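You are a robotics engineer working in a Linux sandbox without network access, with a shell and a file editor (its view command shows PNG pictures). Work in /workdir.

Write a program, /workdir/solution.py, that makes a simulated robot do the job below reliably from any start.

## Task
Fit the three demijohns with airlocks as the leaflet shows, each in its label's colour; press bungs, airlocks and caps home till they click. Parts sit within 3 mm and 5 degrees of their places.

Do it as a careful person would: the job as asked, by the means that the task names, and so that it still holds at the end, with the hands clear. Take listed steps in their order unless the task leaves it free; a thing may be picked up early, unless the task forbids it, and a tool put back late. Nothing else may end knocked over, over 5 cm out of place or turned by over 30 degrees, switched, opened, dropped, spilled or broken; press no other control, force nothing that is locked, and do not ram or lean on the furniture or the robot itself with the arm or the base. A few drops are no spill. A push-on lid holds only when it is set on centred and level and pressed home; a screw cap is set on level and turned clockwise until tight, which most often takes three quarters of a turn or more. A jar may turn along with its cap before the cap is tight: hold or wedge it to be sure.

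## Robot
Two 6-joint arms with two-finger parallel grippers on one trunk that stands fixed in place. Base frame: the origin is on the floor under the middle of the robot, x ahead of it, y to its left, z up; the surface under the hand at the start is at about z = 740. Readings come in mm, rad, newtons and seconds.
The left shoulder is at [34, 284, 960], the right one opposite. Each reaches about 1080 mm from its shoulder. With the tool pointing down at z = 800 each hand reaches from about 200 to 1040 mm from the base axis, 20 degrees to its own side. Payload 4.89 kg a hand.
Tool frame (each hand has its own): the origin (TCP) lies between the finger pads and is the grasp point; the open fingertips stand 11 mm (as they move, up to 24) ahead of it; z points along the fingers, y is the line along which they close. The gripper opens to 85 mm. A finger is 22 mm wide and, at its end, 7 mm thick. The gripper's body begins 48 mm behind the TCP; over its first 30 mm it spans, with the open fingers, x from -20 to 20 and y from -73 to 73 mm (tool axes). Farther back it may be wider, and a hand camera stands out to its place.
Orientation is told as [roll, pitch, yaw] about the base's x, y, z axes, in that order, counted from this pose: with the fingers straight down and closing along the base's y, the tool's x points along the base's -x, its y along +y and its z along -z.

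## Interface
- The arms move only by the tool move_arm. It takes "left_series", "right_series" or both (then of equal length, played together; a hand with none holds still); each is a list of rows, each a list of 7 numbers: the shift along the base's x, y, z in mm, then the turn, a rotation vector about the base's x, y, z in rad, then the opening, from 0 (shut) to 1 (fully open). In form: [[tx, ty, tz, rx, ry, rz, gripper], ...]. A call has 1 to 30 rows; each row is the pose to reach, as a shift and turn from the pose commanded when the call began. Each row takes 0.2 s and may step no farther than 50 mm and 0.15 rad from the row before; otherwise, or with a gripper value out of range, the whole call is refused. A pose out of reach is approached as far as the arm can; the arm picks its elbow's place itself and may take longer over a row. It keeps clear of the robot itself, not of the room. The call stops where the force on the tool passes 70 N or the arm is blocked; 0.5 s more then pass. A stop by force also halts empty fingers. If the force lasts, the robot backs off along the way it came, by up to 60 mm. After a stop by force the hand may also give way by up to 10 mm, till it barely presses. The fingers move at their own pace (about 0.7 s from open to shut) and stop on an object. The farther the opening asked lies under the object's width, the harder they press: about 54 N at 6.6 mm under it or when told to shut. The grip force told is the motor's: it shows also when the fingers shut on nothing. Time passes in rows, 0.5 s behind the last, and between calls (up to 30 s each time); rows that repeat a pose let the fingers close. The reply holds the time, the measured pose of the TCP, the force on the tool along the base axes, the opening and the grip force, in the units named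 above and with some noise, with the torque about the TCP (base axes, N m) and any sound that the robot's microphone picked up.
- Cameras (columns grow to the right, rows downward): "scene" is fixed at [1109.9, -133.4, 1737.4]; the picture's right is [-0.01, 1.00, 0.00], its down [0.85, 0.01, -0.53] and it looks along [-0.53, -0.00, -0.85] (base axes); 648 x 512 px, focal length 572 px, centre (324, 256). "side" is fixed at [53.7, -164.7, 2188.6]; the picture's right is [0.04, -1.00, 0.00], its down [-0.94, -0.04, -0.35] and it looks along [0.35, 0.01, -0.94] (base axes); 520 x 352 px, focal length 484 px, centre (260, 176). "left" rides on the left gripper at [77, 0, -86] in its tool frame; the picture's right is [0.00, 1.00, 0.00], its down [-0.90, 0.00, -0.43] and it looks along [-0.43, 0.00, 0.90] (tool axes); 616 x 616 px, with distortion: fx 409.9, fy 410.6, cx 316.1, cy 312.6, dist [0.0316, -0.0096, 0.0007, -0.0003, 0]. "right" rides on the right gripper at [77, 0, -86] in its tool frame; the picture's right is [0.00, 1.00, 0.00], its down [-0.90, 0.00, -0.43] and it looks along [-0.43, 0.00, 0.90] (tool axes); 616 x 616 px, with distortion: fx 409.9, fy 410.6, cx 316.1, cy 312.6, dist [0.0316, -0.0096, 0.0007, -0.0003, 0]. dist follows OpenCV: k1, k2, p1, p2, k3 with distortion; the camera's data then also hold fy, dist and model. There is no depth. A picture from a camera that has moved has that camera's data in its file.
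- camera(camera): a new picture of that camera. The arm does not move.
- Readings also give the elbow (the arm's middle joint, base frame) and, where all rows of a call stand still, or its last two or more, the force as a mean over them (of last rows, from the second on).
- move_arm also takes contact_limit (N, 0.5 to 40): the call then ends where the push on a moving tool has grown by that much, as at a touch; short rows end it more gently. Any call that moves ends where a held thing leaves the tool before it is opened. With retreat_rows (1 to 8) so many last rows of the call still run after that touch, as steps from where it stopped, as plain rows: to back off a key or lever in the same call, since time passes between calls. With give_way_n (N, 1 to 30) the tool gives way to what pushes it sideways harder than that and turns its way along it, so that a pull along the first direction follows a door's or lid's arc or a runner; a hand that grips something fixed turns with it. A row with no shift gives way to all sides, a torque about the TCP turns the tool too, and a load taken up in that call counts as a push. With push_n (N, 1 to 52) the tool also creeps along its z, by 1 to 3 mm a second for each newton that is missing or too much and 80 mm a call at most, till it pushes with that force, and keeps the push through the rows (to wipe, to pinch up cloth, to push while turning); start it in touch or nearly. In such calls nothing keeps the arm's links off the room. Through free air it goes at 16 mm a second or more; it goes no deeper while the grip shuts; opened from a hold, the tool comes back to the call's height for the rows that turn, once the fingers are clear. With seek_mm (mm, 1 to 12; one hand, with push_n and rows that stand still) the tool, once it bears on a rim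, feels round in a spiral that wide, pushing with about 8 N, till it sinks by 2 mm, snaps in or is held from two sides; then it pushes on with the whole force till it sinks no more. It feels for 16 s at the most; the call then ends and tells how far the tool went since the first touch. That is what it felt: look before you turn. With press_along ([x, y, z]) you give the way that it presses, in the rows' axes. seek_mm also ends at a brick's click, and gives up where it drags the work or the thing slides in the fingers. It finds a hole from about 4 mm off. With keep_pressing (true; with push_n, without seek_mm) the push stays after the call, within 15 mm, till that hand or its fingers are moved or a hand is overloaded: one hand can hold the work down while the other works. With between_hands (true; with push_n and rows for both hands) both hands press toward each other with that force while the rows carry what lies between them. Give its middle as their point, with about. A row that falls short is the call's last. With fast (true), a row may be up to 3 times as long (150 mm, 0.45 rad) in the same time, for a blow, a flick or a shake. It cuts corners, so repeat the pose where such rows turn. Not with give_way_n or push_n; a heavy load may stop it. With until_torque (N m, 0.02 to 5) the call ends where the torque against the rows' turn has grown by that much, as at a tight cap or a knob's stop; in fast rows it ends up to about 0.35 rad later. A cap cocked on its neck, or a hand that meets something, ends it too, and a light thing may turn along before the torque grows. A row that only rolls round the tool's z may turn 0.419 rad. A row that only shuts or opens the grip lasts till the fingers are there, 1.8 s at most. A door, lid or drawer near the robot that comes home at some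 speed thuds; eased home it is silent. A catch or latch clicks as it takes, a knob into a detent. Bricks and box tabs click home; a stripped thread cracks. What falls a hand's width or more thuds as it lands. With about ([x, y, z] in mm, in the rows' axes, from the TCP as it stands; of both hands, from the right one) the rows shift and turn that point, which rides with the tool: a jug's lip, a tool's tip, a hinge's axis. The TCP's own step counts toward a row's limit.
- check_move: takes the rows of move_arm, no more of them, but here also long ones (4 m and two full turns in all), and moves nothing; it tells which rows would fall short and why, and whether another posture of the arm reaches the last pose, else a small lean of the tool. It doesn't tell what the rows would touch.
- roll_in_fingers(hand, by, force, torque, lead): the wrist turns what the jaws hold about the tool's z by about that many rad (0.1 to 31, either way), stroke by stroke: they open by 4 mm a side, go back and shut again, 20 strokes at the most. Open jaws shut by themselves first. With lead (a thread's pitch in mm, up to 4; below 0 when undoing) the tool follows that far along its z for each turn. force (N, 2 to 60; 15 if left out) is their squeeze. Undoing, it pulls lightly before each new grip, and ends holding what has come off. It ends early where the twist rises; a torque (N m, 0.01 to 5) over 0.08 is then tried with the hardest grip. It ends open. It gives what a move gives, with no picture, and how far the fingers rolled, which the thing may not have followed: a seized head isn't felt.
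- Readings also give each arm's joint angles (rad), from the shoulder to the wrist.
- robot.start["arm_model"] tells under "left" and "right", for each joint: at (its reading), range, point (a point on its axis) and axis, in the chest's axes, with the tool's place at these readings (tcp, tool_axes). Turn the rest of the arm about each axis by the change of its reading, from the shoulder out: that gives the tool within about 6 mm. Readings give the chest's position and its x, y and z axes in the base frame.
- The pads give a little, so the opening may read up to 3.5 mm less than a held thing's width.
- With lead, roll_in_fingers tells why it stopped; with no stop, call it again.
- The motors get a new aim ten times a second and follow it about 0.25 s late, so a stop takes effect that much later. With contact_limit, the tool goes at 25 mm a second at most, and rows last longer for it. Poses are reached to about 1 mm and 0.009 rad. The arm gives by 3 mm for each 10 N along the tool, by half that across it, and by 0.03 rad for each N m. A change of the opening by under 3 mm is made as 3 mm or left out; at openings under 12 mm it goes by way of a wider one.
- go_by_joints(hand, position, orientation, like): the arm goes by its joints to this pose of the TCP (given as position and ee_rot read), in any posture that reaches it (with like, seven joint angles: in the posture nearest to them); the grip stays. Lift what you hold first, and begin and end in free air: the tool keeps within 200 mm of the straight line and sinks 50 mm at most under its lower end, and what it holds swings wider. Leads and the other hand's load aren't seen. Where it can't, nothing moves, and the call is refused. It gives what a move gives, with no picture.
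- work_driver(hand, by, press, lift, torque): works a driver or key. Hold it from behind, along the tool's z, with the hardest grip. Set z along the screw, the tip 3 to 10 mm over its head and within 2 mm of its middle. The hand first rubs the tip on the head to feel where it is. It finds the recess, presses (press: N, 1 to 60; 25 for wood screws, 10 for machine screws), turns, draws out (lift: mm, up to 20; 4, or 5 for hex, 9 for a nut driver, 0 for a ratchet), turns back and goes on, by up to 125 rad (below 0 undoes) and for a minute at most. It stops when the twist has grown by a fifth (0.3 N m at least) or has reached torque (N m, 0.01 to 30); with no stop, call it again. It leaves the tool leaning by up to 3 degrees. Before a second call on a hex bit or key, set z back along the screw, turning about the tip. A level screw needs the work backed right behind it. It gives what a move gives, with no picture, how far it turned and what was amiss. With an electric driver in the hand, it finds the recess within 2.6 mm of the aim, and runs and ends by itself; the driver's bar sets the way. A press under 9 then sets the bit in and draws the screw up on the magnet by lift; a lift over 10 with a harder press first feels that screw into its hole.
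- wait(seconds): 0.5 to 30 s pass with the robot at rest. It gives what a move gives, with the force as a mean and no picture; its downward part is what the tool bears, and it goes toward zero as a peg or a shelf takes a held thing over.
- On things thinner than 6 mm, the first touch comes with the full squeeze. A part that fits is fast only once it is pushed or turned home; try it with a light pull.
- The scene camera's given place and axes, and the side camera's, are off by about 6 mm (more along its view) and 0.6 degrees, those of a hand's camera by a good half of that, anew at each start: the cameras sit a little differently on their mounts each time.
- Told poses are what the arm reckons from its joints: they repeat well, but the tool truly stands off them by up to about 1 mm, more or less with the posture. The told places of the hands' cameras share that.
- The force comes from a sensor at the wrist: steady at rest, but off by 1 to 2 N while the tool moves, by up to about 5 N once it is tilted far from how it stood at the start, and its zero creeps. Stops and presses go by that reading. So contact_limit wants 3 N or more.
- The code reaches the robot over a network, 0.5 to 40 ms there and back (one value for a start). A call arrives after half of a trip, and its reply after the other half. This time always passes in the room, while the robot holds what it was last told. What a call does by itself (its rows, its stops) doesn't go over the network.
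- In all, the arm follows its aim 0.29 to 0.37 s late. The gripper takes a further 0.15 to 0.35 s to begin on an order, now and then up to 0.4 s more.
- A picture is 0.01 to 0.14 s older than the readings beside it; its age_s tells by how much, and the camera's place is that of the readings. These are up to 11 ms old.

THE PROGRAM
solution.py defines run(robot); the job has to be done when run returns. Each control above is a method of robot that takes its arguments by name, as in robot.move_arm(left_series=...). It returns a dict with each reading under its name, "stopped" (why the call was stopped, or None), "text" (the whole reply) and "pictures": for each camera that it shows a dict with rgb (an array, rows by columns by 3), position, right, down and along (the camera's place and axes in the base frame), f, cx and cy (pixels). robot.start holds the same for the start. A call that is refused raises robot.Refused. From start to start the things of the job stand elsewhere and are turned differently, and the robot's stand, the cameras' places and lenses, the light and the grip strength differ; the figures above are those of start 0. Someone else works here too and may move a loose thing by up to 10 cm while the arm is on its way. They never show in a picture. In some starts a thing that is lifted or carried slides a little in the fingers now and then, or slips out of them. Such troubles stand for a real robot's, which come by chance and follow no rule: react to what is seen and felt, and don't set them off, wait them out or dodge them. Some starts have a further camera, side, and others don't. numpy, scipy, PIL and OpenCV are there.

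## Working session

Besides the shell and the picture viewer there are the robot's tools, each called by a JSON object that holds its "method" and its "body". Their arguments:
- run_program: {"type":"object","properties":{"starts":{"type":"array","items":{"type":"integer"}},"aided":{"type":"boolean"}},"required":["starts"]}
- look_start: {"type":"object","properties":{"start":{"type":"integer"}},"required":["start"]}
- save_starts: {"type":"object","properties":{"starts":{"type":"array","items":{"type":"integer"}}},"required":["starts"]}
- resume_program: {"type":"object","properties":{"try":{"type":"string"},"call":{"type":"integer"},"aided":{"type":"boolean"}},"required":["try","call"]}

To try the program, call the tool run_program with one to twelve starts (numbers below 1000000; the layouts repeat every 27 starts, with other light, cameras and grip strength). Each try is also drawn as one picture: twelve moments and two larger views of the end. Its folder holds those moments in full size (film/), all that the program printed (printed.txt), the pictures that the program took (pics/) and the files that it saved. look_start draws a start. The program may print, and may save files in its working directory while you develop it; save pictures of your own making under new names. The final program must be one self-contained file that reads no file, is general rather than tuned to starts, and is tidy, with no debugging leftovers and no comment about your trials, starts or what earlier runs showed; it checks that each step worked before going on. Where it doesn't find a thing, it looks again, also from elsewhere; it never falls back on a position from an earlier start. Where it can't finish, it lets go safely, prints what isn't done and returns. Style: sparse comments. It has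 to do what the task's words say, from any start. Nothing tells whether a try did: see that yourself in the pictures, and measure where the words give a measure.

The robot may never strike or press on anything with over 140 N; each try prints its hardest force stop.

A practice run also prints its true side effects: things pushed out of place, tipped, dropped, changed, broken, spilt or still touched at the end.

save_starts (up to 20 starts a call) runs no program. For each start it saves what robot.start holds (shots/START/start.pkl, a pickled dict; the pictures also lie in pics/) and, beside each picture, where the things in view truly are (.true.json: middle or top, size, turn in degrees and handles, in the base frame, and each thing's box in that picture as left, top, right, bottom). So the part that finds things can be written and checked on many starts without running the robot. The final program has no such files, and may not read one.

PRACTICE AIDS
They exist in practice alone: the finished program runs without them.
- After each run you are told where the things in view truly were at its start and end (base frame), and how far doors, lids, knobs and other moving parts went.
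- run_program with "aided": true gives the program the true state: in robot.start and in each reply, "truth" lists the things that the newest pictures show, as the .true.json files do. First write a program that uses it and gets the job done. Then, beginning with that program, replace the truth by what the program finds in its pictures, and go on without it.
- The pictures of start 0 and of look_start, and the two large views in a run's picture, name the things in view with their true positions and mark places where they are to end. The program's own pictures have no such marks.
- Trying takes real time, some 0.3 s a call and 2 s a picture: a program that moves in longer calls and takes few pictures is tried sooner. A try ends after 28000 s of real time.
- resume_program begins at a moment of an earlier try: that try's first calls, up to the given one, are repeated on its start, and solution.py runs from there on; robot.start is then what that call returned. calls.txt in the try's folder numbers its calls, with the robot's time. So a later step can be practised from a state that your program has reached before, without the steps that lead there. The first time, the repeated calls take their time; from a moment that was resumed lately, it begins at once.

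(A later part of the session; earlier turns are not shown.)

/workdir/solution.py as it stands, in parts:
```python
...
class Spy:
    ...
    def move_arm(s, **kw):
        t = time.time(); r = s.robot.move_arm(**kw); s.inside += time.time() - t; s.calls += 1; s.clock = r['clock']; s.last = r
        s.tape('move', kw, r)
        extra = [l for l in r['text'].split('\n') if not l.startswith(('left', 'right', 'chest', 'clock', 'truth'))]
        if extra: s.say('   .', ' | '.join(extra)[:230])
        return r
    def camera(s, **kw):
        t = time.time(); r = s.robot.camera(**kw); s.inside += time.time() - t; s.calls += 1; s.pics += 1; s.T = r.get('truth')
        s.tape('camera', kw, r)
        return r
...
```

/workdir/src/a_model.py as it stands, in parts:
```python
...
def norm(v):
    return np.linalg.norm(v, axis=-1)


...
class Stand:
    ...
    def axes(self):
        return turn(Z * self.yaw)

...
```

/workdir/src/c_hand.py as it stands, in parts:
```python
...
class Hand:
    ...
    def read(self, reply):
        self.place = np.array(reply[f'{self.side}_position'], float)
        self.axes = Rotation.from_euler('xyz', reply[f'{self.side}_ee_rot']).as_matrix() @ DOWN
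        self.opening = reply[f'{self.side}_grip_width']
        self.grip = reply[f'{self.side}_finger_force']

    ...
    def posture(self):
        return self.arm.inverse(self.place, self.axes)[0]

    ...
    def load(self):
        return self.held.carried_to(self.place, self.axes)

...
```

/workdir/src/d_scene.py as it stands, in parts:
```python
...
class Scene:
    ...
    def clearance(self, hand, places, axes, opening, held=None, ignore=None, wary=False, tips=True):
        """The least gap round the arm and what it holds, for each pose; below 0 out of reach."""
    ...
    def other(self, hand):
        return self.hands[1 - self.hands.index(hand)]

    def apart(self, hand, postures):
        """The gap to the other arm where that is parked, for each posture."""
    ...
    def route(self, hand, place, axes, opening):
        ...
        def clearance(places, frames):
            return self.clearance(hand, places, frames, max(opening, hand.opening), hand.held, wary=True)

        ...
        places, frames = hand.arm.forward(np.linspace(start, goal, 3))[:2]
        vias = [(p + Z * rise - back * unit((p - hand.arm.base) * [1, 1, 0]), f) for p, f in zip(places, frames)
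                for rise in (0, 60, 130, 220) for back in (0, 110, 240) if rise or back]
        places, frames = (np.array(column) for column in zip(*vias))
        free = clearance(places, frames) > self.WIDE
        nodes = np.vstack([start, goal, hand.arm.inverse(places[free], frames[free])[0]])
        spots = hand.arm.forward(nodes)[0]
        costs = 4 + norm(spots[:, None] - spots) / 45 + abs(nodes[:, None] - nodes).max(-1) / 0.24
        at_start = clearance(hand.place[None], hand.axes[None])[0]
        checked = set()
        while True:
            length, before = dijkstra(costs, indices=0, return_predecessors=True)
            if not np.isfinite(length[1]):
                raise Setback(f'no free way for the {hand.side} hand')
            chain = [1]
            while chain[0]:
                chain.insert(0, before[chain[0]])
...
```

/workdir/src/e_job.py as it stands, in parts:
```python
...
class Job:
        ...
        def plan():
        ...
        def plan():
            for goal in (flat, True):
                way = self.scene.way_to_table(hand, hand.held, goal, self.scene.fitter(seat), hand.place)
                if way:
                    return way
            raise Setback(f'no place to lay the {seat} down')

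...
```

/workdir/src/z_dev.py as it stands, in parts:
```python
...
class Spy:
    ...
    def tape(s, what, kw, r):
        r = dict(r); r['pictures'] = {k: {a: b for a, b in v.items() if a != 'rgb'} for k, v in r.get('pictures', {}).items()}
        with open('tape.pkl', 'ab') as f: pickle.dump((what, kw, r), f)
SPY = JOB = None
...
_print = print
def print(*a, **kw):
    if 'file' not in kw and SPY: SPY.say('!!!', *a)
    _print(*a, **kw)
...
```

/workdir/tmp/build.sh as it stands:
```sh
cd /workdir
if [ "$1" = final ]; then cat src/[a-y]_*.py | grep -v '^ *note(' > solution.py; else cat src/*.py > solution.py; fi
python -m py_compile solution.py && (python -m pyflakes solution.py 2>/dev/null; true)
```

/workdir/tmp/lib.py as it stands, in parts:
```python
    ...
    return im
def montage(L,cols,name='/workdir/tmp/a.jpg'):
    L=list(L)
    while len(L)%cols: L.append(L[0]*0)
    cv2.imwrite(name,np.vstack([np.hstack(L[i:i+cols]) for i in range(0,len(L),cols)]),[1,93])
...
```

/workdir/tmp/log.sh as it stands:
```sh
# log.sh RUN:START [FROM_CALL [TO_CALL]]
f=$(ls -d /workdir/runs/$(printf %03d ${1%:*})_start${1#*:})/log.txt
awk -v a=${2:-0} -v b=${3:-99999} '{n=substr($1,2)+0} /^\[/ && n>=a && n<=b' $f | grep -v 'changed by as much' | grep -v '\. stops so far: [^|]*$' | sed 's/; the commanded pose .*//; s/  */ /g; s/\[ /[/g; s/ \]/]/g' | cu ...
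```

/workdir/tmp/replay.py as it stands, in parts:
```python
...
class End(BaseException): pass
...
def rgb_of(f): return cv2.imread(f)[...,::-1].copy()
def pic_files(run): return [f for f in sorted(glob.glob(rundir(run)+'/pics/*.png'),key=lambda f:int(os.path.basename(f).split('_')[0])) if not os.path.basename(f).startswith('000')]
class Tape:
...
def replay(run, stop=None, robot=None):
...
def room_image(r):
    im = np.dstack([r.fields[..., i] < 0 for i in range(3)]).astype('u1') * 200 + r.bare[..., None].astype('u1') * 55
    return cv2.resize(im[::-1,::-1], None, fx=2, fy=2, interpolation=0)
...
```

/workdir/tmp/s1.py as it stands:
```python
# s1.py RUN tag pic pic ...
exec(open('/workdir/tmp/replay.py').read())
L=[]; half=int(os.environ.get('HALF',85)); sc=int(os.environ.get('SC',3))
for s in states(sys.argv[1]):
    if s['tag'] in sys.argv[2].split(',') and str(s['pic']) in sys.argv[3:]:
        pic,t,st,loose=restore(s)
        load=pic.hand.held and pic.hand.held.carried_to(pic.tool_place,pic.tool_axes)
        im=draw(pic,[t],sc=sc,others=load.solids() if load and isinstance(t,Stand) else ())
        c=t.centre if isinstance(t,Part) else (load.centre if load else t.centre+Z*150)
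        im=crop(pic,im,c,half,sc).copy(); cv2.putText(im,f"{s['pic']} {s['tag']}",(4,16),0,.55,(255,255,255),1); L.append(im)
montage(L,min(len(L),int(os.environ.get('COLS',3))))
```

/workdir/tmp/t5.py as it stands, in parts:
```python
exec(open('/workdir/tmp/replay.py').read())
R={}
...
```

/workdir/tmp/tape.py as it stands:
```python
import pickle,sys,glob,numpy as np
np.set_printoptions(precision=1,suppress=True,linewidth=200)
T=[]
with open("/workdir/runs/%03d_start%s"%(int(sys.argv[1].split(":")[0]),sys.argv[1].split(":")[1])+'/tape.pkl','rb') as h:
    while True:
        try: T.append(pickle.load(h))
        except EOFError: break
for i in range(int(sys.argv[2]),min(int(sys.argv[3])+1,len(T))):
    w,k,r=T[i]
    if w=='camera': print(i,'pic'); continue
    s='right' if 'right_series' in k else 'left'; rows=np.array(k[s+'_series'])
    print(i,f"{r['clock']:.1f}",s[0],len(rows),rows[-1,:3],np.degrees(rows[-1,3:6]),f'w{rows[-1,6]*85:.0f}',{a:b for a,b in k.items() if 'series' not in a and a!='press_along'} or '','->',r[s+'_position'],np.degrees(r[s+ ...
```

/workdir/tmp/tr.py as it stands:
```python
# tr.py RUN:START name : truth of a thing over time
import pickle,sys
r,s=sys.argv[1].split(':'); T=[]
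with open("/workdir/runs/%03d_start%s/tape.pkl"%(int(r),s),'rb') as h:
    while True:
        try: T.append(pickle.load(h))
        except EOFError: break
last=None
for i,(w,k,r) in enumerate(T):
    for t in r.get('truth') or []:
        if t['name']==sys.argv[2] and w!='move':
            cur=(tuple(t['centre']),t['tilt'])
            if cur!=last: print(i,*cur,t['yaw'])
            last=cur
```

View /workdir/runs/015_start1/film.png

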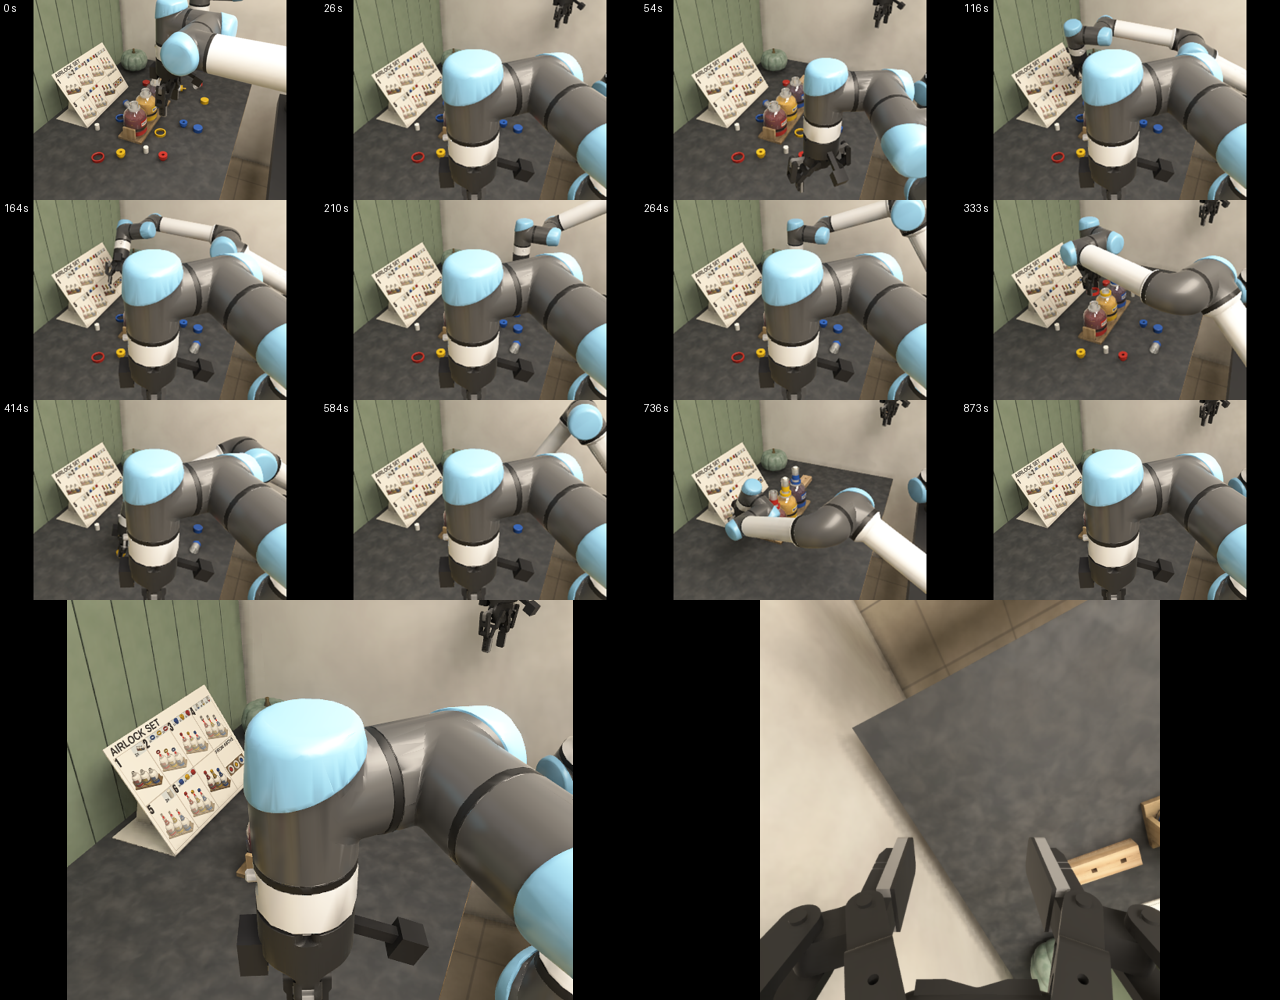

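```bash
cd /workdir && cat > tmp/pics.py <<'E'
# pics.py RUN:START n n n (picture numbers as in the log)
import sys,glob,os,cv2,numpy as np
r,s=sys.argv[1].split(':'); d="/workdir/runs/%03d_start%s"%(int(r),s)
F=[f for f in sorted(glob.glob(d+'/pics/*.png'),key=lambda f:int(os.path.basename(f).split('_')[0])) if not os.path.basename(f).startswith('000')]
sz=int(os.environ.get('SZ',500)); L=[]
for n in sys.argv[2:]:
    im=cv2.resize(cv2.imread(F[int(n)-1]),(sz,sz),interpolation=cv2.INTER_AREA); cv2.putText(im,n,(5,20),0,.7,(0,255,0),2); L.append(im)
c=min(len(L),int(os.environ.get('COLS',3)))
while len(L)%c: L.append(L[0]*0)
cv2.imwrite('/workdir/tmp/a.jpg',np.vstack([np.hstack(L[i:i+c]) for i in range(0,len(L),c)]),[1,92])
E
python tmp/pics.py 15:1 98 99 100 103 104 96; python - <<'E'
import pickle,numpy as np
np.set_printoptions(precision=2,suppress=True,linewidth=150)
T=[]
with open("/workdir/runs/015_start1/tape.pkl",'rb') as h:
    while True:
        try: T.append(pickle.load(h))
        except EOFError: break
print(np.array(T[392][1]['right_series'])); 
for i in (388,389,390,391,392): print(T[i][2]['right_torque'],T[i][2]['right_joint angles'])
E
```

```text
[[  19.08  -35.65   -4.99    0.01   -0.03   -0.      0.71]
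 [  35.96  -72.58   -9.74    0.02   -0.06   -0.      0.71]
 [  50.55 -110.64  -14.25    0.03   -0.1    -0.      0.71]
 [  62.77 -149.66  -18.51    0.03   -0.13   -0.      0.71]
 [  72.56 -189.48  -22.52    0.03   -0.16   -0.      0.71]
 [  79.85 -229.93  -26.27    0.02   -0.2     0.      0.71]
 [  84.6  -270.81  -29.77    0.01   -0.23    0.      0.71]
 [  86.8  -311.97  -33.02   -0.     -0.27    0.      0.71]
 [  86.8  -311.97  -33.02   -0.     -0.27    0.      0.71]]
[-0.12, -0.02, -0.01] [0.201, 0.668, 0.0, 1.082, 1.763, 1.573, 0.202]
[-0.08, -0.01, 0.02] [0.202, 0.675, 0.0, 1.066, 1.737, 1.576, 0.195]
[-0.14, 0.02, 0.01] [0.202, 0.661, 0.0, 1.0, 1.658, 1.576, 0.195]
[-0.08, -0.02, 0.03] [0.197, 0.66, 0.0, 0.873, 1.527, 1.567, 0.201]
[-0.21, 0.04, -0.03] [-0.23, 0.599, 0.0, 1.143, 1.997, 1.504, -0.222]
```

View /workdir/tmp/a.jpg

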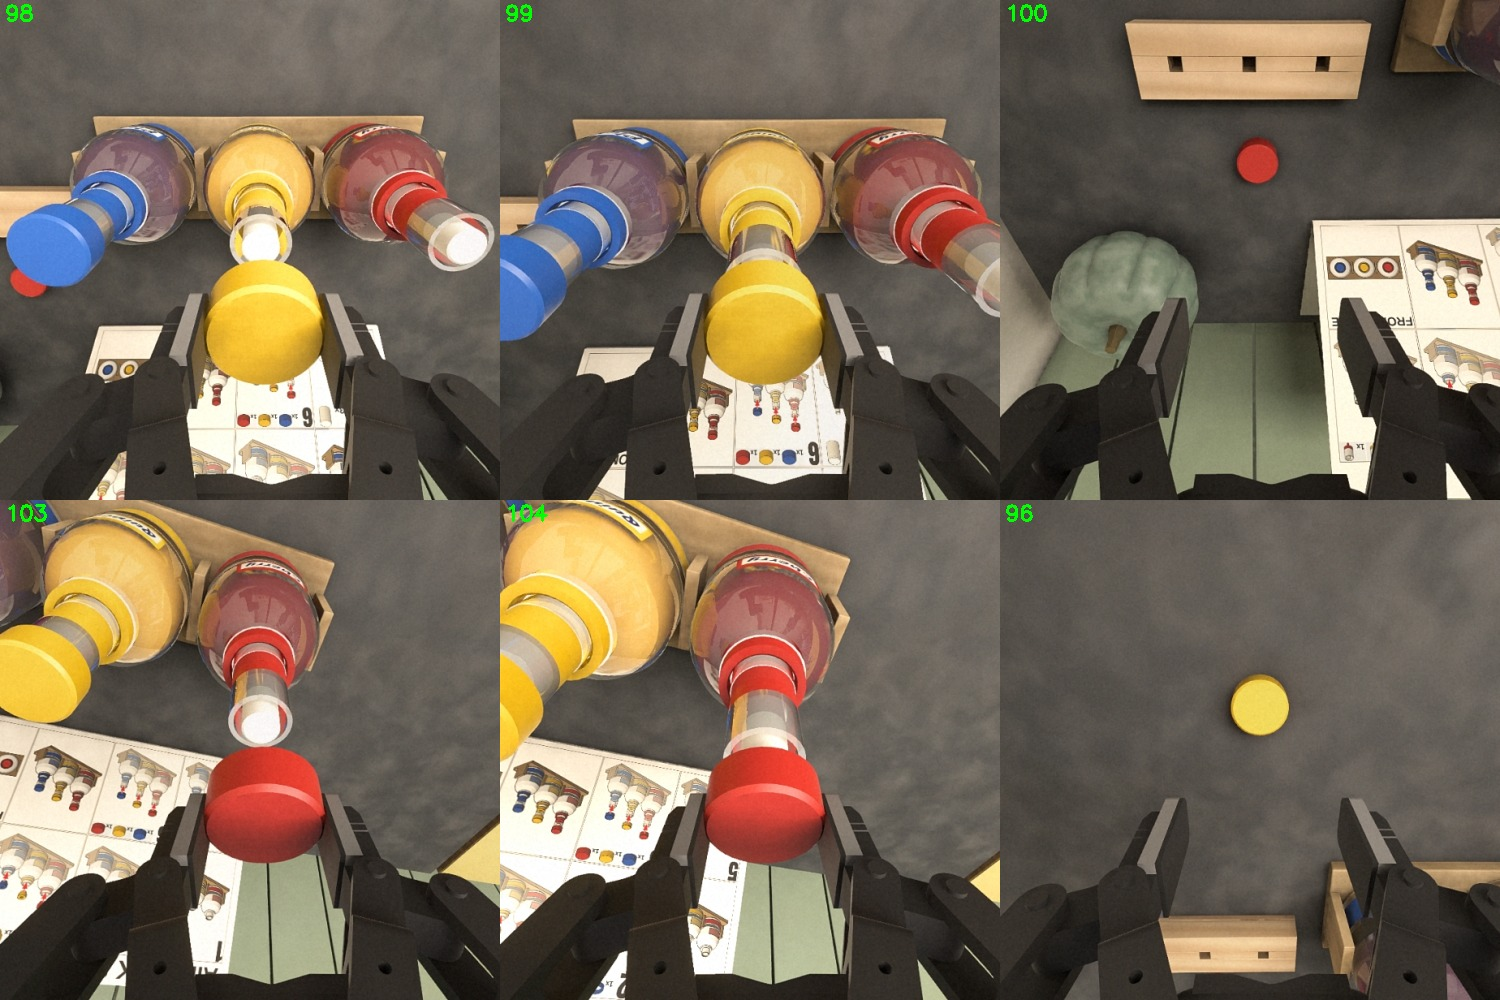

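```bash
cd /workdir && python - <<'E'
import pickle
T=[]
with open("/workdir/runs/015_start1/tape.pkl",'rb') as h:
    while True:
        try: T.append(pickle.load(h))
        except EOFError: break
calls=[T[i][1] for i in range(387,393)]
open('solution.py','w').write(f'''CALLS={calls!r}
def show(robot,tag):
    r=robot.camera(camera='right')
    print(tag,[(t['name'],[int(c) for c in t['centre']],t['tilt']) for t in r['truth'] if t['name'] in('blue dust cap','blue bung','yellow dust cap','red airlock')])
def run(robot):
    show(robot,'start')
    for i,kw in enumerate(CALLS):
        r=robot.move_arm(**kw); show(robot,(387+i,'snap' in r['text']))
''')
E
```

```text
(no output)
```

{"method": "resume_program", "body": {"try": "015_start1", "call": 386, "aided": true}}

```text
start 1: the program ran to its end; ended at 830 s after 13 calls; force stops 1, the hardest at 70 N; side effects: none; picture: runs/016_start1/film.png
truly, at the start (base frame, mm): red neck collar middle [843.0, 191.0, 746.0], turned 26.0 degrees; bell float middle [955.0, 26.0, 755.0], turned -172.0 degrees; yellow neck collar middle [661.0, -60.0, 746.0], turned -13.0 degrees; bell float middle [671.0, 76.0, 755.0], turned 154.0 degrees; blue neck collar middle [889.0, -88.0, 746.0], turned 87.0 degrees; bell float middle [722.0, -393.0, 755.0], turned -63.0 degrees; red bung middle [587.0, 87.0, 754.0], turned 91.0 degrees; red airlock middle [613.0, -542.0, 759.0], turned -116.0 degrees; red dust cap middle [918.0, -452.0, 750.0], turned 178.0 degrees; yellow bung middle [759.0, 141.0, 754.0], turned 165.0 degrees; yellow airlock middle [701.0, -461.0, 759.0], turned -165.0 degrees; yellow dust cap middle [537.0, -399.0, 750.0], turned -21.0 degrees; blue bung middle [577.0,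 -155.0, 754.0], turned -140.0 degrees; blue airlock middle [912.0, -197.0, 759.0], turned -27.0 degrees; blue dust cap middle [504.0, -153.0, 750.0], turned -8.0 degrees; demijohn stand middle [770.0, -140.0, 827.0], turned -90.0 degrees
truly, at the end (base frame, mm): red neck collar middle [770.0, -20.0, 898.0], turned 26.0 degrees; bell float middle [770.0, -20.0, 964.0], turned -172.0 degrees; yellow neck collar middle [770.0, -141.0, 898.0], turned -13.0 degrees; bell float middle [770.0, -140.0, 964.0], turned 156.0 degrees; blue neck collar middle [770.0, -260.0, 898.0], turned 118.0 degrees; bell float middle [770.0, -260.0, 964.0], turned -65.0 degrees; red bung middle [770.0, -20.0, 914.0], turned 91.0 degrees; red airlock middle [770.0, -20.0, 942.0], turned -165.0 degrees; red dust cap middle [918.0, -452.0, 750.0], turned 178.0 degrees; yellow bung middle [770.0, -140.0, 914.0], turned 150.0 degrees; yellow airlock middle [770.0, -140.0, 942.0], turned -163.0 degrees; blue bung middle [770.0, -260.0, 914.0], turned -139.0 degrees; blue airlock middle [770.0, -260.0, 942.0], turned 165.0 degrees; blue dust cap middle [770.0, -260.0, 976.0], turned -13.0 degrees; airlock holder middle [820.0, -460.0, 754.0], turned -90.0 degrees; grey pumpkin middle [1085.0, -620.0, 811.0], turned 105.0 degrees
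start [('red airlock', [770, -20, 942], 0), ('yellow dust cap', [770, -140, 1003], 0), ('blue bung', [770, -260, 914], 0), ('blue dust cap', [770, -260, 976], 0)]
(387, False) [('red airlock', [770, -20, 942], 0), ('yellow dust cap', [770, -140, 977], 0), ('blue bung', [770, -260, 914], 0), ('blue dust cap', [770, -260, 976], 0)]
(388, True) [('red airlock', [770, -20, 942], 0), ('yellow dust cap', [770, -140, 976], 0), ('blue bung', [770, -260, 914], 0), ('blue dust cap', [770, -260, 976], 0)]
(389, False) [('red airlock', [770, -20, 942], 0), ('yellow dust cap', [770, -140, 976], 0), ('blue bung', [770, -260, 914], 0), ('blue dust cap', [770, -260, 976], 0)]
(390, False) [('red airlock', [770, -20, 942], 0), ('yellow dust cap', [770, -140, 976], 0), ('blue bung', [770, -260, 914], 0), ('blue dust cap', [770, -260, 976], 0)]
(391, False) [('red airlock', [770, -20, 942], 0), ('yellow dust cap', [770, -140, 976], 0), ('blue bung', [770, -260, 914], 0), ('blue dust cap', [770, -260, 976], 0)]
(392, False) [('red airlock', [770, -20, 942], 0), ('yellow dust cap', [770, -140, 976], 0), ('blue bung', [770, -260, 914], 0), ('blue dust cap', [770, -260, 976], 0)]
```

```bash
cd /workdir; python - <<'E'
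import pickle
T=[]
with open("/workdir/runs/015_start1/tape.pkl",'rb') as h:
    while True:
        try: T.append(pickle.load(h))
        except EOFError: break
print(T[392][2]['text'][:1500])
E
cat > solution.py <<'E'
def show(robot,tag):
    r=robot.camera(camera='right')
    print(tag,[(t['name'],[int(c) for c in t['centre']],t['tilt']) for t in r['truth'] if t['name'] in('blue dust cap','blue bung','yellow dust cap','red airlock')])
def run(robot):
    show(robot,'start')
    robot.wait(seconds=5)
    show(robot,'later')
E
```

```text
clock: 830.5
left_position: [402.6, 584.7, 1159.4]
left_ee_rot: [-0.002, -0.003, 0.446]
left_ft_force: [0.0, 0.2, 0.0]
left_torque: [-0.03, -0.01, -0.02]
left_grip_width: 32.5
left_finger_force: 0.1
left_joint angles: [-0.812, -0.325, 0.0, 1.796, 1.475, 1.567, -0.365]
left_elbow: [-28.0, 317.0, 1363.0]
right_position: [856.6, -452.5, 1035.0]
right_ee_rot: [0.007, -0.262, -0.002]
right_ft_force: [0.2, 1.2, 0.0]
right_torque: [-0.21, 0.04, -0.03]
right_grip_width: 60.5
right_finger_force: 0.1
right_joint angles: [-0.23, 0.599, 0.0, 1.143, 1.997, 1.504, -0.222]
right_elbow: [295.0, -467.9, 1310.9]
right joints allow a turn about the tool's z of: [3.142, -2.793]
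chest position: [0.2, -0.0, 960.0]
chest axes: [[1.0, -0.0001, 0.0], [0.0001, 1.0, -0.0001], [0.0, 0.0001, 1.0]]
stops so far: 1, the hardest at 70 N
```

{"method": "resume_program", "body": {"try": "015_start1", "call": 392, "aided": true}}

```text
start 1: the program ran to its end; ended at 836 s after 3 calls; force stops 0; side effects: none; picture: runs/017_start1/film.png
truly, at the start (base frame, mm): red neck collar middle [843.0, 191.0, 746.0], turned 26.0 degrees; bell float middle [955.0, 26.0, 755.0], turned -172.0 degrees; yellow neck collar middle [661.0, -60.0, 746.0], turned -13.0 degrees; bell float middle [671.0, 76.0, 755.0], turned 154.0 degrees; blue neck collar middle [889.0, -88.0, 746.0], turned 87.0 degrees; bell float middle [722.0, -393.0, 755.0], turned -63.0 degrees; red bung middle [587.0, 87.0, 754.0], turned 91.0 degrees; red airlock middle [613.0, -542.0, 759.0], turned -116.0 degrees; red dust cap middle [918.0, -452.0, 750.0], turned 178.0 degrees; yellow bung middle [759.0, 141.0, 754.0], turned 165.0 degrees; yellow airlock middle [701.0, -461.0, 759.0], turned -165.0 degrees; yellow dust cap middle [537.0, -399.0, 750.0], turned -21.0 degrees; blue bung middle [577.0, -155.0, 754.0], turned -140.0 degrees; blue airlock middle [912.0, -197.0, 759.0], turned -27.0 degrees; blue dust cap middle [504.0, -153.0, 750.0], turned -8.0 degrees; demijohn stand middle [770.0, -140.0, 827.0], turned -90.0 degrees
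truly, at the end (base frame, mm): red neck collar middle [770.0, -20.0, 898.0], turned 26.0 degrees; bell float middle [770.0, -20.0, 964.0], turned -172.0 degrees; yellow neck collar middle [770.0, -141.0, 898.0], turned -13.0 degrees; red airlock middle [770.0, -20.0, 942.0], turned -165.0 degrees; red dust cap middle [918.0, -452.0, 750.0], turned 178.0 degrees; yellow airlock middle [770.0, -140.0, 942.0], turned -163.0 degrees; yellow dust cap middle [770.0, -140.0, 976.0], turned -15.0 degrees; airlock holder middle [820.0, -460.0, 754.0], turned -90.0 degrees; grey pumpkin middle [1085.0, -620.0, 811.0], turned 105.0 degrees; demijohn stand middle [770.0, -140.0, 827.0], turned -90.0 degrees; airlock leaflet middle [1099.0, -170.0, 873.0], turned -90.0 degrees
start [('red airlock', [770, -20, 942], 0), ('yellow dust cap', [770, -140, 976], 0)]
later [('red airlock', [770, -20, 942], 0), ('yellow dust cap', [770, -140, 976], 0)]
```

```bash
cd /workdir && cat > solution.py <<'E'
def show(robot,tag):
    r=robot.camera(camera='right')
    print(tag,[(t['name'],[int(c) for c in t['centre']],t['tilt']) for t in r['truth'] if 'blue' in t['name']])
def run(robot):
    robot.move_arm(right_series=[[-15*i,30*i,8*i,0,0.04*i,0,.7] for i in range(1,7)])
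    show(robot,'later')
E
```

```text
(no output)
```

{"method": "resume_program", "body": {"try": "015_start1", "call": 392, "aided": true}}

```text
start 1: the program ran to its end; ended at 832 s after 2 calls; force stops 0; side effects: none; picture: runs/018_start1/film.png
truly, at the start (base frame, mm): red neck collar middle [843.0, 191.0, 746.0], turned 26.0 degrees; bell float middle [955.0, 26.0, 755.0], turned -172.0 degrees; yellow neck collar middle [661.0, -60.0, 746.0], turned -13.0 degrees; bell float middle [671.0, 76.0, 755.0], turned 154.0 degrees; blue neck collar middle [889.0, -88.0, 746.0], turned 87.0 degrees; bell float middle [722.0, -393.0, 755.0], turned -63.0 degrees; red bung middle [587.0, 87.0, 754.0], turned 91.0 degrees; red airlock middle [613.0, -542.0, 759.0], turned -116.0 degrees; red dust cap middle [918.0, -452.0, 750.0], turned 178.0 degrees; yellow bung middle [759.0, 141.0, 754.0], turned 165.0 degrees; yellow airlock middle [701.0, -461.0, 759.0], turned -165.0 degrees; yellow dust cap middle [537.0, -399.0, 750.0], turned -21.0 degrees; blue bung middle [577.0, -155.0, 754.0], turned -140.0 degrees; blue airlock middle [912.0, -197.0, 759.0], turned -27.0 degrees; blue dust cap middle [504.0, -153.0, 750.0], turned -8.0 degrees; demijohn stand middle [770.0, -140.0, 827.0], turned -90.0 degrees
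truly, at the end (base frame, mm): red neck collar middle [770.0, -20.0, 898.0], turned 26.0 degrees; bell float middle [770.0, -20.0, 964.0], turned -172.0 degrees; yellow neck collar middle [770.0, -141.0, 898.0], turned -13.0 degrees; blue neck collar middle [770.0, -260.0, 898.0], turned 118.0 degrees; red airlock middle [770.0, -20.0, 942.0], turned -165.0 degrees; red dust cap middle [918.0, -452.0, 750.0], turned 178.0 degrees; yellow bung middle [770.0, -140.0, 914.0], turned 150.0 degrees; yellow airlock middle [770.0, -140.0, 942.0], turned -163.0 degrees; yellow dust cap middle [770.0, -140.0, 976.0], turned -15.0 degrees; blue bung middle [770.0, -259.0, 915.0], turned -139.0 degrees; blue airlock middle [771.0, -258.0, 943.0], turned 165.0 degrees; blue dust cap middle [771.0, -256.0, 977.0], turned -13.0 degrees; demijohn stand middle [770.0, -140.0, 827.0], turned -90.0 degrees; airlock holder middle [820.0, -460.0, 754.0], turned -90.0 degrees; airlock leaflet middle [1099.0, -170.0, 873.0], turned -90.0 degrees
later [('blue neck collar', [770, -260, 898], 0), ('blue bung', [770, -259, 915], 3), ('blue airlock', [771, -258, 943], 3), ('blue dust cap', [771, -256, 977], 3)]
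```

```bash
cd /workdir && cat > solution.py <<'E'
import numpy as np
def show(robot,tag,m):
    r=robot.camera(camera='right')
    print(tag,m['right_position'],m['right_ft_force'],[l for l in m['text'].split('\n') if 'heard' in l],[(t['name'],[int(c) for c in t['centre']],t['tilt']) for t in r['truth'] if 'blue' in t['name']])
def run(robot):
    d=np.array([770,-260,1050])-robot.start['right_position']
    m=robot.move_arm(right_series=[[*(d*min(i,6)/6),0,0.262*min(i,6)/6,0,24/85] for i in range(1,9)])
    show(robot,'over',m)
    m=robot.move_arm(right_series=[[0,0,-3*i,0,0,0,24/85] for i in range(1,15)],contact_limit=4)
    show(robot,'touch',m)
    for f in (15,30,45):
        m=robot.move_arm(right_series=[[0,0,0,0,0,0,24/85]]*3,push_n=f,press_along=[0,0,-1])
        show(robot,f,m)
    m=robot.move_arm(right_series=[[0,0,20*i,0,0,0,24/85] for i in range(1,4)])
    show(robot,'up',m)
E
```

```text
(no output)
```

{"method": "resume_program", "body": {"try": "015_start1", "call": 392, "aided": true}}

```text
start 1: the program ran to its end; ended at 842 s after 12 calls; force stops 0; side effects: none; picture: runs/019_start1/film.png
truly, at the start (base frame, mm): red neck collar middle [843.0, 191.0, 746.0], turned 26.0 degrees; bell float middle [955.0, 26.0, 755.0], turned -172.0 degrees; yellow neck collar middle [661.0, -60.0, 746.0], turned -13.0 degrees; bell float middle [671.0, 76.0, 755.0], turned 154.0 degrees; blue neck collar middle [889.0, -88.0, 746.0], turned 87.0 degrees; bell float middle [722.0, -393.0, 755.0], turned -63.0 degrees; red bung middle [587.0, 87.0, 754.0], turned 91.0 degrees; red airlock middle [613.0, -542.0, 759.0], turned -116.0 degrees; red dust cap middle [918.0, -452.0, 750.0], turned 178.0 degrees; yellow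 bung middle [759.0, 141.0, 754.0], turned 165.0 degrees; yellow airlock middle [701.0, -461.0, 759.0], turned -165.0 degrees; yellow dust cap middle [537.0, -399.0, 750.0], turned -21.0 degrees; blue bung middle [577.0, -155.0, 754.0], turned -140.0 degrees; blue airlock middle [912.0, -197.0, 759.0], turned -27.0 degrees; blue dust cap middle [504.0, -153.0, 750.0], turned -8.0 degrees; demijohn stand middle [770.0, -140.0, 827.0], turned -90.0 degrees
truly, at the end (base frame, mm): red neck collar middle [770.0, -20.0, 898.0], turned 26.0 degrees; bell float middle [770.0, -20.0, 964.0], turned -172.0 degrees; yellow neck collar middle [770.0, -141.0, 898.0], turned -13.0 degrees; blue neck collar middle [770.0, -260.0, 898.0], turned 118.0 degrees; red airlock middle [770.0, -20.0, 942.0], turned -165.0 degrees; red dust cap middle [918.0, -452.0, 750.0], turned 178.0 degrees; yellow bung middle [770.0, -140.0, 914.0], turned 150.0 degrees; yellow airlock middle [770.0, -140.0, 942.0], turned -163.0 degrees; yellow dust cap middle [770.0, -140.0, 976.0], turned -15.0 degrees; blue bung middle [770.0, -260.0, 914.0], turned -139.0 degrees; blue airlock middle [770.0, -260.0, 942.0], turned 165.0 degrees; blue dust cap middle [770.0, -260.0, 976.0], turned -13.0 degrees; demijohn stand middle [770.0, -140.0, 827.0], turned -90.0 degrees; airlock holder middle [820.0, -460.0, 754.0], turned -90.0 degrees; airlock leaflet middle [1099.0, -170.0, 873.0], turned -90.0 degrees
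over [769.9, -259.1, 1049.5] [-0.1, 0.4, 0.3] [] [('blue neck collar', [770, -260, 898], 0), ('blue bung', [770, -259, 915], 3), ('blue airlock', [771, -258, 943], 3), ('blue dust cap', [771, -256, 977], 3)]
touch [769.9, -259.2, 1012.3] [-0.1, 0.2, 1.6] [] [('blue neck collar', [770, -260, 898], 0), ('blue bung', [770, -259, 915], 3), ('blue airlock', [771, -258, 943], 3), ('blue dust cap', [771, -256, 977], 3)]
15 [769.9, -259.5, 1012.0] [-1.9, 0.0, 13.7] [] [('blue neck collar', [770, -260, 898], 0), ('blue bung', [770, -259, 915], 3), ('blue airlock', [771, -258, 943], 3), ('blue dust cap', [771, -256, 977], 3)]
30 [770.0, -261.3, 1010.7] [-1.7, -3.6, 29.1] [] [('blue neck collar', [770, -260, 898], 0), ('blue bung', [770, -260, 915], 2), ('blue airlock', [771, -259, 943], 2), ('blue dust cap', [771, -259, 976], 2)]
45 [768.5, -261.0, 1010.3] [-8.3, -3.1, 43.3] [] [('blue neck collar', [770, -260, 898], 0), ('blue bung', [770, -260, 914], 0), ('blue airlock', [770, -260, 942], 0), ('blue dust cap', [770, -260, 976], 0)]
up [769.1, -259.2, 1047.9] [-0.1, 0.4, -0.2] [] [('blue neck collar', [770, -260, 898], 0), ('blue bung', [770, -260, 914], 0), ('blue airlock', [770, -260, 942], 0), ('blue dust cap', [770, -260, 976], 0)]
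```

```bash
cd /workdir && bash tmp/build.sh; bash tmp/log.sh 15:5 41 48 | grep -v '^\S* \S* \S*  *\(red\|blue\|yel\|whi\)' | head -14; cat > tmp/d1.py <<'E'
exec(open('/workdir/tmp/replay.py').read())
run=sys.argv[1]
class Stop(BaseException): pass
def rec(self,s):
    global TB; TB=s.__traceback__; raise End(str(s))
Job.recover=rec
job=replay(run)
tb=TB; F={}
while tb: F[tb.tb_frame.f_code.co_name]=tb.tb_frame.f_locals; tb=tb.tb_next
print=_print
print(list(F)); f=F['route']; h=f['hand']; sc=job.scene
print('from',h.place,h.axes[:,2],'to',f['place'],f['axes'][:,2]); print('at start',f['at_start'],'goal',sc.clearance(h,f['place'][None],f['axes'],85,wary=True),'nodes',len(f['nodes']))
print('other',sc.other(h).place,sc.other(h).parked,sc.other(h).posture,'apart',sc.apart(h,h.posture[None]))
print(np.round(h.posture,2),np.round(f['goal'],2)); print(f['costs'][0].round(), f['costs'][:,1].round())
cv2.imwrite('tmp/a.jpg',room_image(sc.room))
E
python tmp/d1.py 15:5; python tmp/d1.py 15:7
```

```text
[42 p17 103s] stand left 0.94/54 [771.3 -190.3] 0.5 err [1.3 -0.3] 0.5
[44 p18 108s] stand left 0.98/21 [773.5 -191.1] 0.7 err [3.5 -1.1] 0.7
[44 p18 108s] calibrated left [-2.9 -1.5 4.2] [-0.5 5.6 4.4] (29, 0.15592537808205975)
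[44 p18 108s] stand right 0.82/490 [771.3 -189.9] -0.2 err [1.3 0.1] -0.2
[44 p18 108s] stand left 0.84/88 [770.7 -191.6] -0.4 err [0.7 -1.6] -0.4
[44 p18 108s] stand right 0.90/61 [771.8 -187.3] -0.1 err [1.8 2.7] -0.1
[44 p18 108s] stand right 0.69/396 [771.7 -190.1] -0.1 err [1.7 -0.1] -0.1
[44 p18 108s] stand right 0.81/280 [770.8 -190.] 0.0 err [0.8 -0.] 0.0
[44 p18 108s] stand left 0.93/39 [772.7 -186.7] 0.3 err [2.7 3.3] 0.3
[44 p18 108s] stand left 0.90/72 [773.8 -184.] -0.1 err [3.8 6.] -0.1
[44 p18 108s] stand right 0.95/82 [772.3 -186.9] 0.2 err [2.3 3.1] 0.2
[44 p18 108s] stand right 0.85/26 [772.1 -195.1] -0.2 err [2.1 -5.1] -0.2
[44 p18 108s] stand right 0.83/581 [770.8 -189.9] -0.0 err [0.8 0.1] -0.0
[44 p18 108s] stand right 0.95/36 [773. -192.3] -0.1 err [3. -2.3] -0.1
no free way for the right hand
['persist', '<lambda>', 'advance', 'fetch', 'take', 'arrive', 'travel', 'route']
from [ 422.5 -531.9 1159.4] [ 0.01  0.   -1.  ] to [762.58 160.81 905.36] [ 0.22 -0.13 -0.97]
at start 129.89999999999998 goal [12.17] nodes 25
other [ 401.4  585.1 1160. ] [ 0.82 -0.33  1.8   0.   -0.    0.37] [ 0.82 -0.33  1.8   0.   -0.    0.37] apart [318.23]
[-0.66 -0.33  1.8   0.    0.   -0.36] [ 0.61  1.16  0.41  0.11 -0.24  1.12]
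[ 4. inf  8.  6.  8.  9.  9. 12. 12. 13. 11. 16. 13. 11. 18. 14. 11. 16. 13. 26. 23. 25. 23. 25. 23.] [inf  4. inf inf inf inf inf inf inf inf inf inf inf inf inf inf inf inf inf inf inf inf inf inf inf]
no free way for the right hand
['persist', '<lambda>', 'advance', 'fetch', 'take', 'arrive', 'travel', 'route']
from [ 402.9 -585.3 1159.9] [-0.01 -0.   -1.  ] to [778.32 135.75 846.91] [ 0.  0. -1.]
at start 139.6987015885196 goal [16.21] nodes 23
other [ 423.2  532.1 1159.6] [ 0.66 -0.32  1.79 -0.   -0.    0.36] [ 0.66 -0.32  1.79 -0.   -0.    0.36] apart [322.78]
[-0.8  -0.32  1.79 -0.01 -0.01 -0.36] [0.51 1.27 0.29 0.   0.   0.51]
[ 4. inf  8.  6.  8.  9.  9. 12. 12. 14. 11. 17. 14. 11. 19. 14. 12. 17. 13. 26. 23. 25. 23.] [inf  4. inf inf inf inf inf inf inf inf inf inf inf inf inf inf inf inf inf inf inf inf inf]
```

```bash
cd /workdir && cat > tmp/d2.py <<'E'
exec(open('/workdir/tmp/replay.py').read())
run,a,b=sys.argv[1],int(sys.argv[2]),int(sys.argv[3])
old=Job.arrive
def arrive(self,plan):
    def p():
        w=plan()
        if SPY.calls>=a: _print(SPY.calls,w.hand.side,w.places[-1],'hover',w.places[0]-w.places[-1],'z',w.axes[:,2]*10,'x',w.axes[:,0]*10,w.opening,w.fits,[(str(q),q.centre,round(q.score,2)) for q in self.scene.loose if norm(q.centre-w.places[-1])<110])
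        return w
    return old(self,p)
Job.arrive=arrive
job=replay(run,b)
E
python tmp/d2.py 15:1 74 93 | cut -c1-330
```

```text
75 right [ 550.05 -275.23  762.43] hover [ -0.31   0.4  175.  ] z [  0.02  -0.03 -10.  ] x [ 5.   -8.66  0.04] 68 True [('blue collar', array([ 550.09, -275.28,  745.52]), 0.75)]
77 right [ 550.5  -275.5   761.91] hover [  0.   0. 185.] z [  0.   0. -10.] x [ 2.59 -9.66  0.  ] 68 True [('blue collar', array([ 550.5, -275.5,  746. ]), 0.88)]
79 right [ 550.58 -275.53  761.91] hover [  0.   0. 185.] z [  0.   0. -10.] x [ -0. -10.   0.] 68 True [('blue collar', array([ 550.58, -275.53,  746.  ]), 0.9)]
81 right [ 550.52 -275.52  761.91] hover [  0.   0. 185.] z [  0.   0. -10.] x [-2.59 -9.66  0.  ] 68 True [('blue collar', array([ 550.52, -275.52,  746.  ]), 0.91)]
83 right [ 550.63 -275.23  761.91] hover [  0.   0. 185.] z [  0.   0. -10.] x [-5.   -8.66  0.  ] 68 True [('blue collar', array([ 550.63, -275.23,  746.  ]), 0.91)]
85 right [ 550.26 -275.41  761.91] hover [  0.   0. 145.] z [  0.   0. -10.] x [-7.07 -7.07  0.  ] 68 True [('blue collar', array([ 550.26, -275.41,  746.  ]), 0.91)]
Trying again: things keep changing
88 right [ 550.37 -275.51  761.91] hover [  0.   0. 145.] z [  0.   0. -10.] x [-8.66 -5.    0.  ] 68 True [('blue collar', array([ 550.37, -275.51,  746.  ]), 0.92)]
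90 right [ 550.43 -275.5   761.91] hover [  0.   0. 105.] z [  0.   0. -10.] x [-9.66 -2.59  0.  ] 68 True [('blue collar', array([ 550.43, -275.5 ,  746.  ]), 0.92)]
92 right [ 550.   -275.52  761.91] hover [  0.   0. 105.] z [  0.   0. -10.] x [-9.66 -2.59  0.  ] 68 True [('blue collar', array([ 550.  , -275.52,  746.  ]), 0.93)]
end
```

```bash
cd /workdir && n=$(grep -m1 'red bung is not in' runs/015_start2/log.txt | sed 's/^\[\([0-9]*\).*/\1/'); bash tmp/log.sh 15:2 $((n-4)) $((n+30)) | grep -v ' stand '; python tmp/tr.py 15:2 'red bung'
```

```text
[179 p50 417s] grasp right [777.6 6.6 777.9] hover [0. 0. 215.] z [0. 0. -10.] x [8.7 -5. 0.] gap 12 held [0. 0. 23.9] fits err [-0.4 -0.4 0.] tilt 0/0
[181 p51 426s] at grasp 0.91/151 1.0 [776.8 6.6 754.] err [-1.2 -0.4 0.] tilt 0/0
[182 p51 429s] !!! Trying again: the red bung is not in the fingers
[185 p52 441s] . heard: thud
[193 p55 459s] grasp left [746.2 84.9 777.9] hover [0. 0. 215.] z [0. 0. -10.] x [2.6 9.7 0.] gap 20 held [0. 0. 23.9] fits err [0.2 9.9 -3.] tilt 0/64
[195 p56 468s] at grasp 0.30/151 0.86 [745.8 84.9 754.] err [-0.2 9.9 -3.] tilt 0/64
[195 p56 468s] !!! Trying again: the red bung is not between the fingers
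[200 p58 482s] grasp left [746.2 85.3 777.9] hover [0. 0. 215.] z [0. 0. -10.] x [2.6 9.7 0.] gap 20 held [0. 0. 23.9] fits err [0.2 10.3 -3.] tilt 0/64
[202 p59 492s] at grasp 0.26/151 0.95 [745.9 81.7 754.] err [-0.1 6.7 -3.] tilt 0/64
[202 p59 492s] !!! Trying again: the red bung is not between the fingers
[207 p61 506s] grasp left [746.1 84.9 777.9] hover [0. 0. 215.] z [0. 0. -10.] x [2.6 9.7 0.] gap 20 held [0. 0. 23.9] fits err [0.1 9.9 -3.] tilt 0/64
[209 p62 515s] at grasp 0.26/151 0.95 [746.1 81.9 754.] err [0.1 6.9 -3.] tilt 0/64
[209 p62 515s] !!! Trying again: the red bung is not between the fingers
0 (778.0, 7.0, 754.0) 0 168.0
184 (777.0, 7.0, 954.0) 0 167.0
186 (746.0, 75.0, 757.0) 64 51.0
```

```bash
cd /workdir && python tmp/tape.py 15:2 180 186 | cut -c1-200; python - <<'E'
import pickle,glob,collections,numpy as np
for d in sorted(glob.glob('/workdir/runs/01[345]_*')):
    T=[]
    with open(d+'/tape.pkl','rb') as h:
        while True:
            try: T.append(pickle.load(h))
            except EOFError: break
    R=collections.defaultdict(list)
    for w,k,r in T:
        if w!='move': continue
        s='right' if 'right_series' in k else 'left'; a=round(k[s+'_series'][-1][6]*85)
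        if a in (49,30,18,37): R[a].append((r[s+'_grip_width'],r[s+'_finger_force']))
    print(d[-11:],{a:(np.percentile(v,[0,5,50],axis=0).T.round(1).tolist()) for a,v in R.items()})
E
HALF=110 SC=2 python tmp/s1.py 15:2 'at grasp' 51 56 59; cp tmp/a.jpg tmp/b.jpg; python tmp/pics.py 15:2 53 54 55
```

```text
180 426.4 r 9 [   0.3   -0.7 -215.7] [0. 0. 0.] w52 {'contact_limit': 7.0} -> [777.9, 6.2, 777.5] [ -0.3   0.3 150.1] F [-0.1, 0.3, -0.7] 52.4 0.0  
181 pic
182 428.6 r 1 [0. 0. 0.] [0. 0. 0.] w30  -> [778.0, 6.5, 778.1] [ -0.3   0.3 150.1] F [0.4, 0.4, -1.0] 32.8 20.9  
183 437.5 r 7 [  0.   0. 200.] [0. 0. 0.] w30 {'contact_limit': 25} -> [777.7, 6.1, 977.7] [ -0.3   0.3 150.1] F [-0.9, 0.4, -1.5] 32.8 21.4  
184 pic
185 440.8 r 4 [ 22.3 -56.1 112.3] [ -0.1   0.4 -15.1] w85  -> [800.1, -50.5, 1089.7] [  0.   -0.3 135.1] F [-0.4, 0.4, -0.6] 85.2 0.0  
186 pic
/013_start0 {49: [[52.2, 52.2, 53.3], [19.9, 20.3, 25.1]], 30: [[37.7, 37.7, 38.1], [51.9, 51.9, 52.5]], 18: [[21.8, 21.8, 22.6], [24.4, 24.7, 25.2]], 37: [[45.1, 45.1, 45.5], [51.8, 51.8, 53.0]]}
014_start16 {49: [[52.4, 52.4, 53.7], [17.9, 18.3, 23.4]], 30: [[33.5, 34.0, 37.5], [20.7, 21.5, 47.0]]}
014_start19 {49: [[52.8, 52.8, 53.2], [21.2, 21.3, 21.8]], 30: [[26.4, 33.5, 37.2], [0.0, 19.5, 44.5]], 18: [[22.4, 22.4, 22.4], [24.6, 25.2, 25.6]], 37: [[37.2, 45.2, 45.6], [0.0, 44.5, 45.1]]}
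/014_start3 {18: [[22.0, 22.0, 22.0], [21.6, 21.7, 22.0]], 49: [[52.4, 52.4, 54.0], [17.0, 17.1, 25.0]], 30: [[33.8, 33.8, 36.5], [20.1, 20.5, 44.1]]}
/014_start8 {30: [[33.9, 33.9, 36.8], [16.7, 20.4, 27.2]], 49: [[52.8, 52.8, 53.8], [16.3, 17.3, 22.0]]}
/015_start1 {30: [[33.6, 33.6, 37.2], [17.1, 17.1, 32.5]], 49: [[52.4, 52.4, 54.0], [18.1, 18.5, 19.7]], 18: [[22.4, 22.4, 22.4], [16.9, 17.0, 19.1]], 37: [[44.5, 44.8, 45.1], [35.8, 37.3, 39.0]]}
015_start12 {18: [[21.7, 21.7, 21.7], [24.0, 24.2, 24.7]], 49: [[52.4, 52.4, 53.2], [18.2, 18.3, 24.7]], 30: [[27.4, 31.5, 33.8], [0.1, 0.9, 23.9]]}
/015_start2 {49: [[52.8, 52.8, 53.6], [23.3, 23.6, 29.4]], 30: [[32.8, 32.8, 33.2], [20.5, 20.9, 21.9]]}
/015_start3 {18: [[22.0, 22.0, 22.2], [21.2, 21.3, 21.7]], 49: [[52.4, 52.4, 52.8], [17.0, 17.5, 22.0]], 30: [[33.8, 33.8, 37.6], [19.8, 20.4, 44.7]], 37: [[44.8, 44.8, 45.2], [44.0, 44.2, 44.8]]}
/015_start4 {49: [[52.8, 52.8, 53.9], [24.2, 24.6, 30.6]], 30: [[33.2, 33.2, 37.2], [18.6, 18.9, 47.4]], 18: [[22.0, 22.0, 22.0], [24.1, 24.2, 24.6]], 37: [[44.9, 44.9, 45.1], [55.6, 55.8, 62.2]]}
/015_start5 {}
/015_start7 {}
/015_start8 {30: [[33.9, 33.9, 37.4], [16.5, 17.5, 33.3]], 49: [[52.8, 52.8, 53.8], [17.0, 17.0, 21.8]], 18: [[22.4, 22.4, 22.4], [17.0, 17.1, 17.6]], 37: [[44.8, 44.8, 45.1], [44.2, 44.4, 44.9]]}
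```

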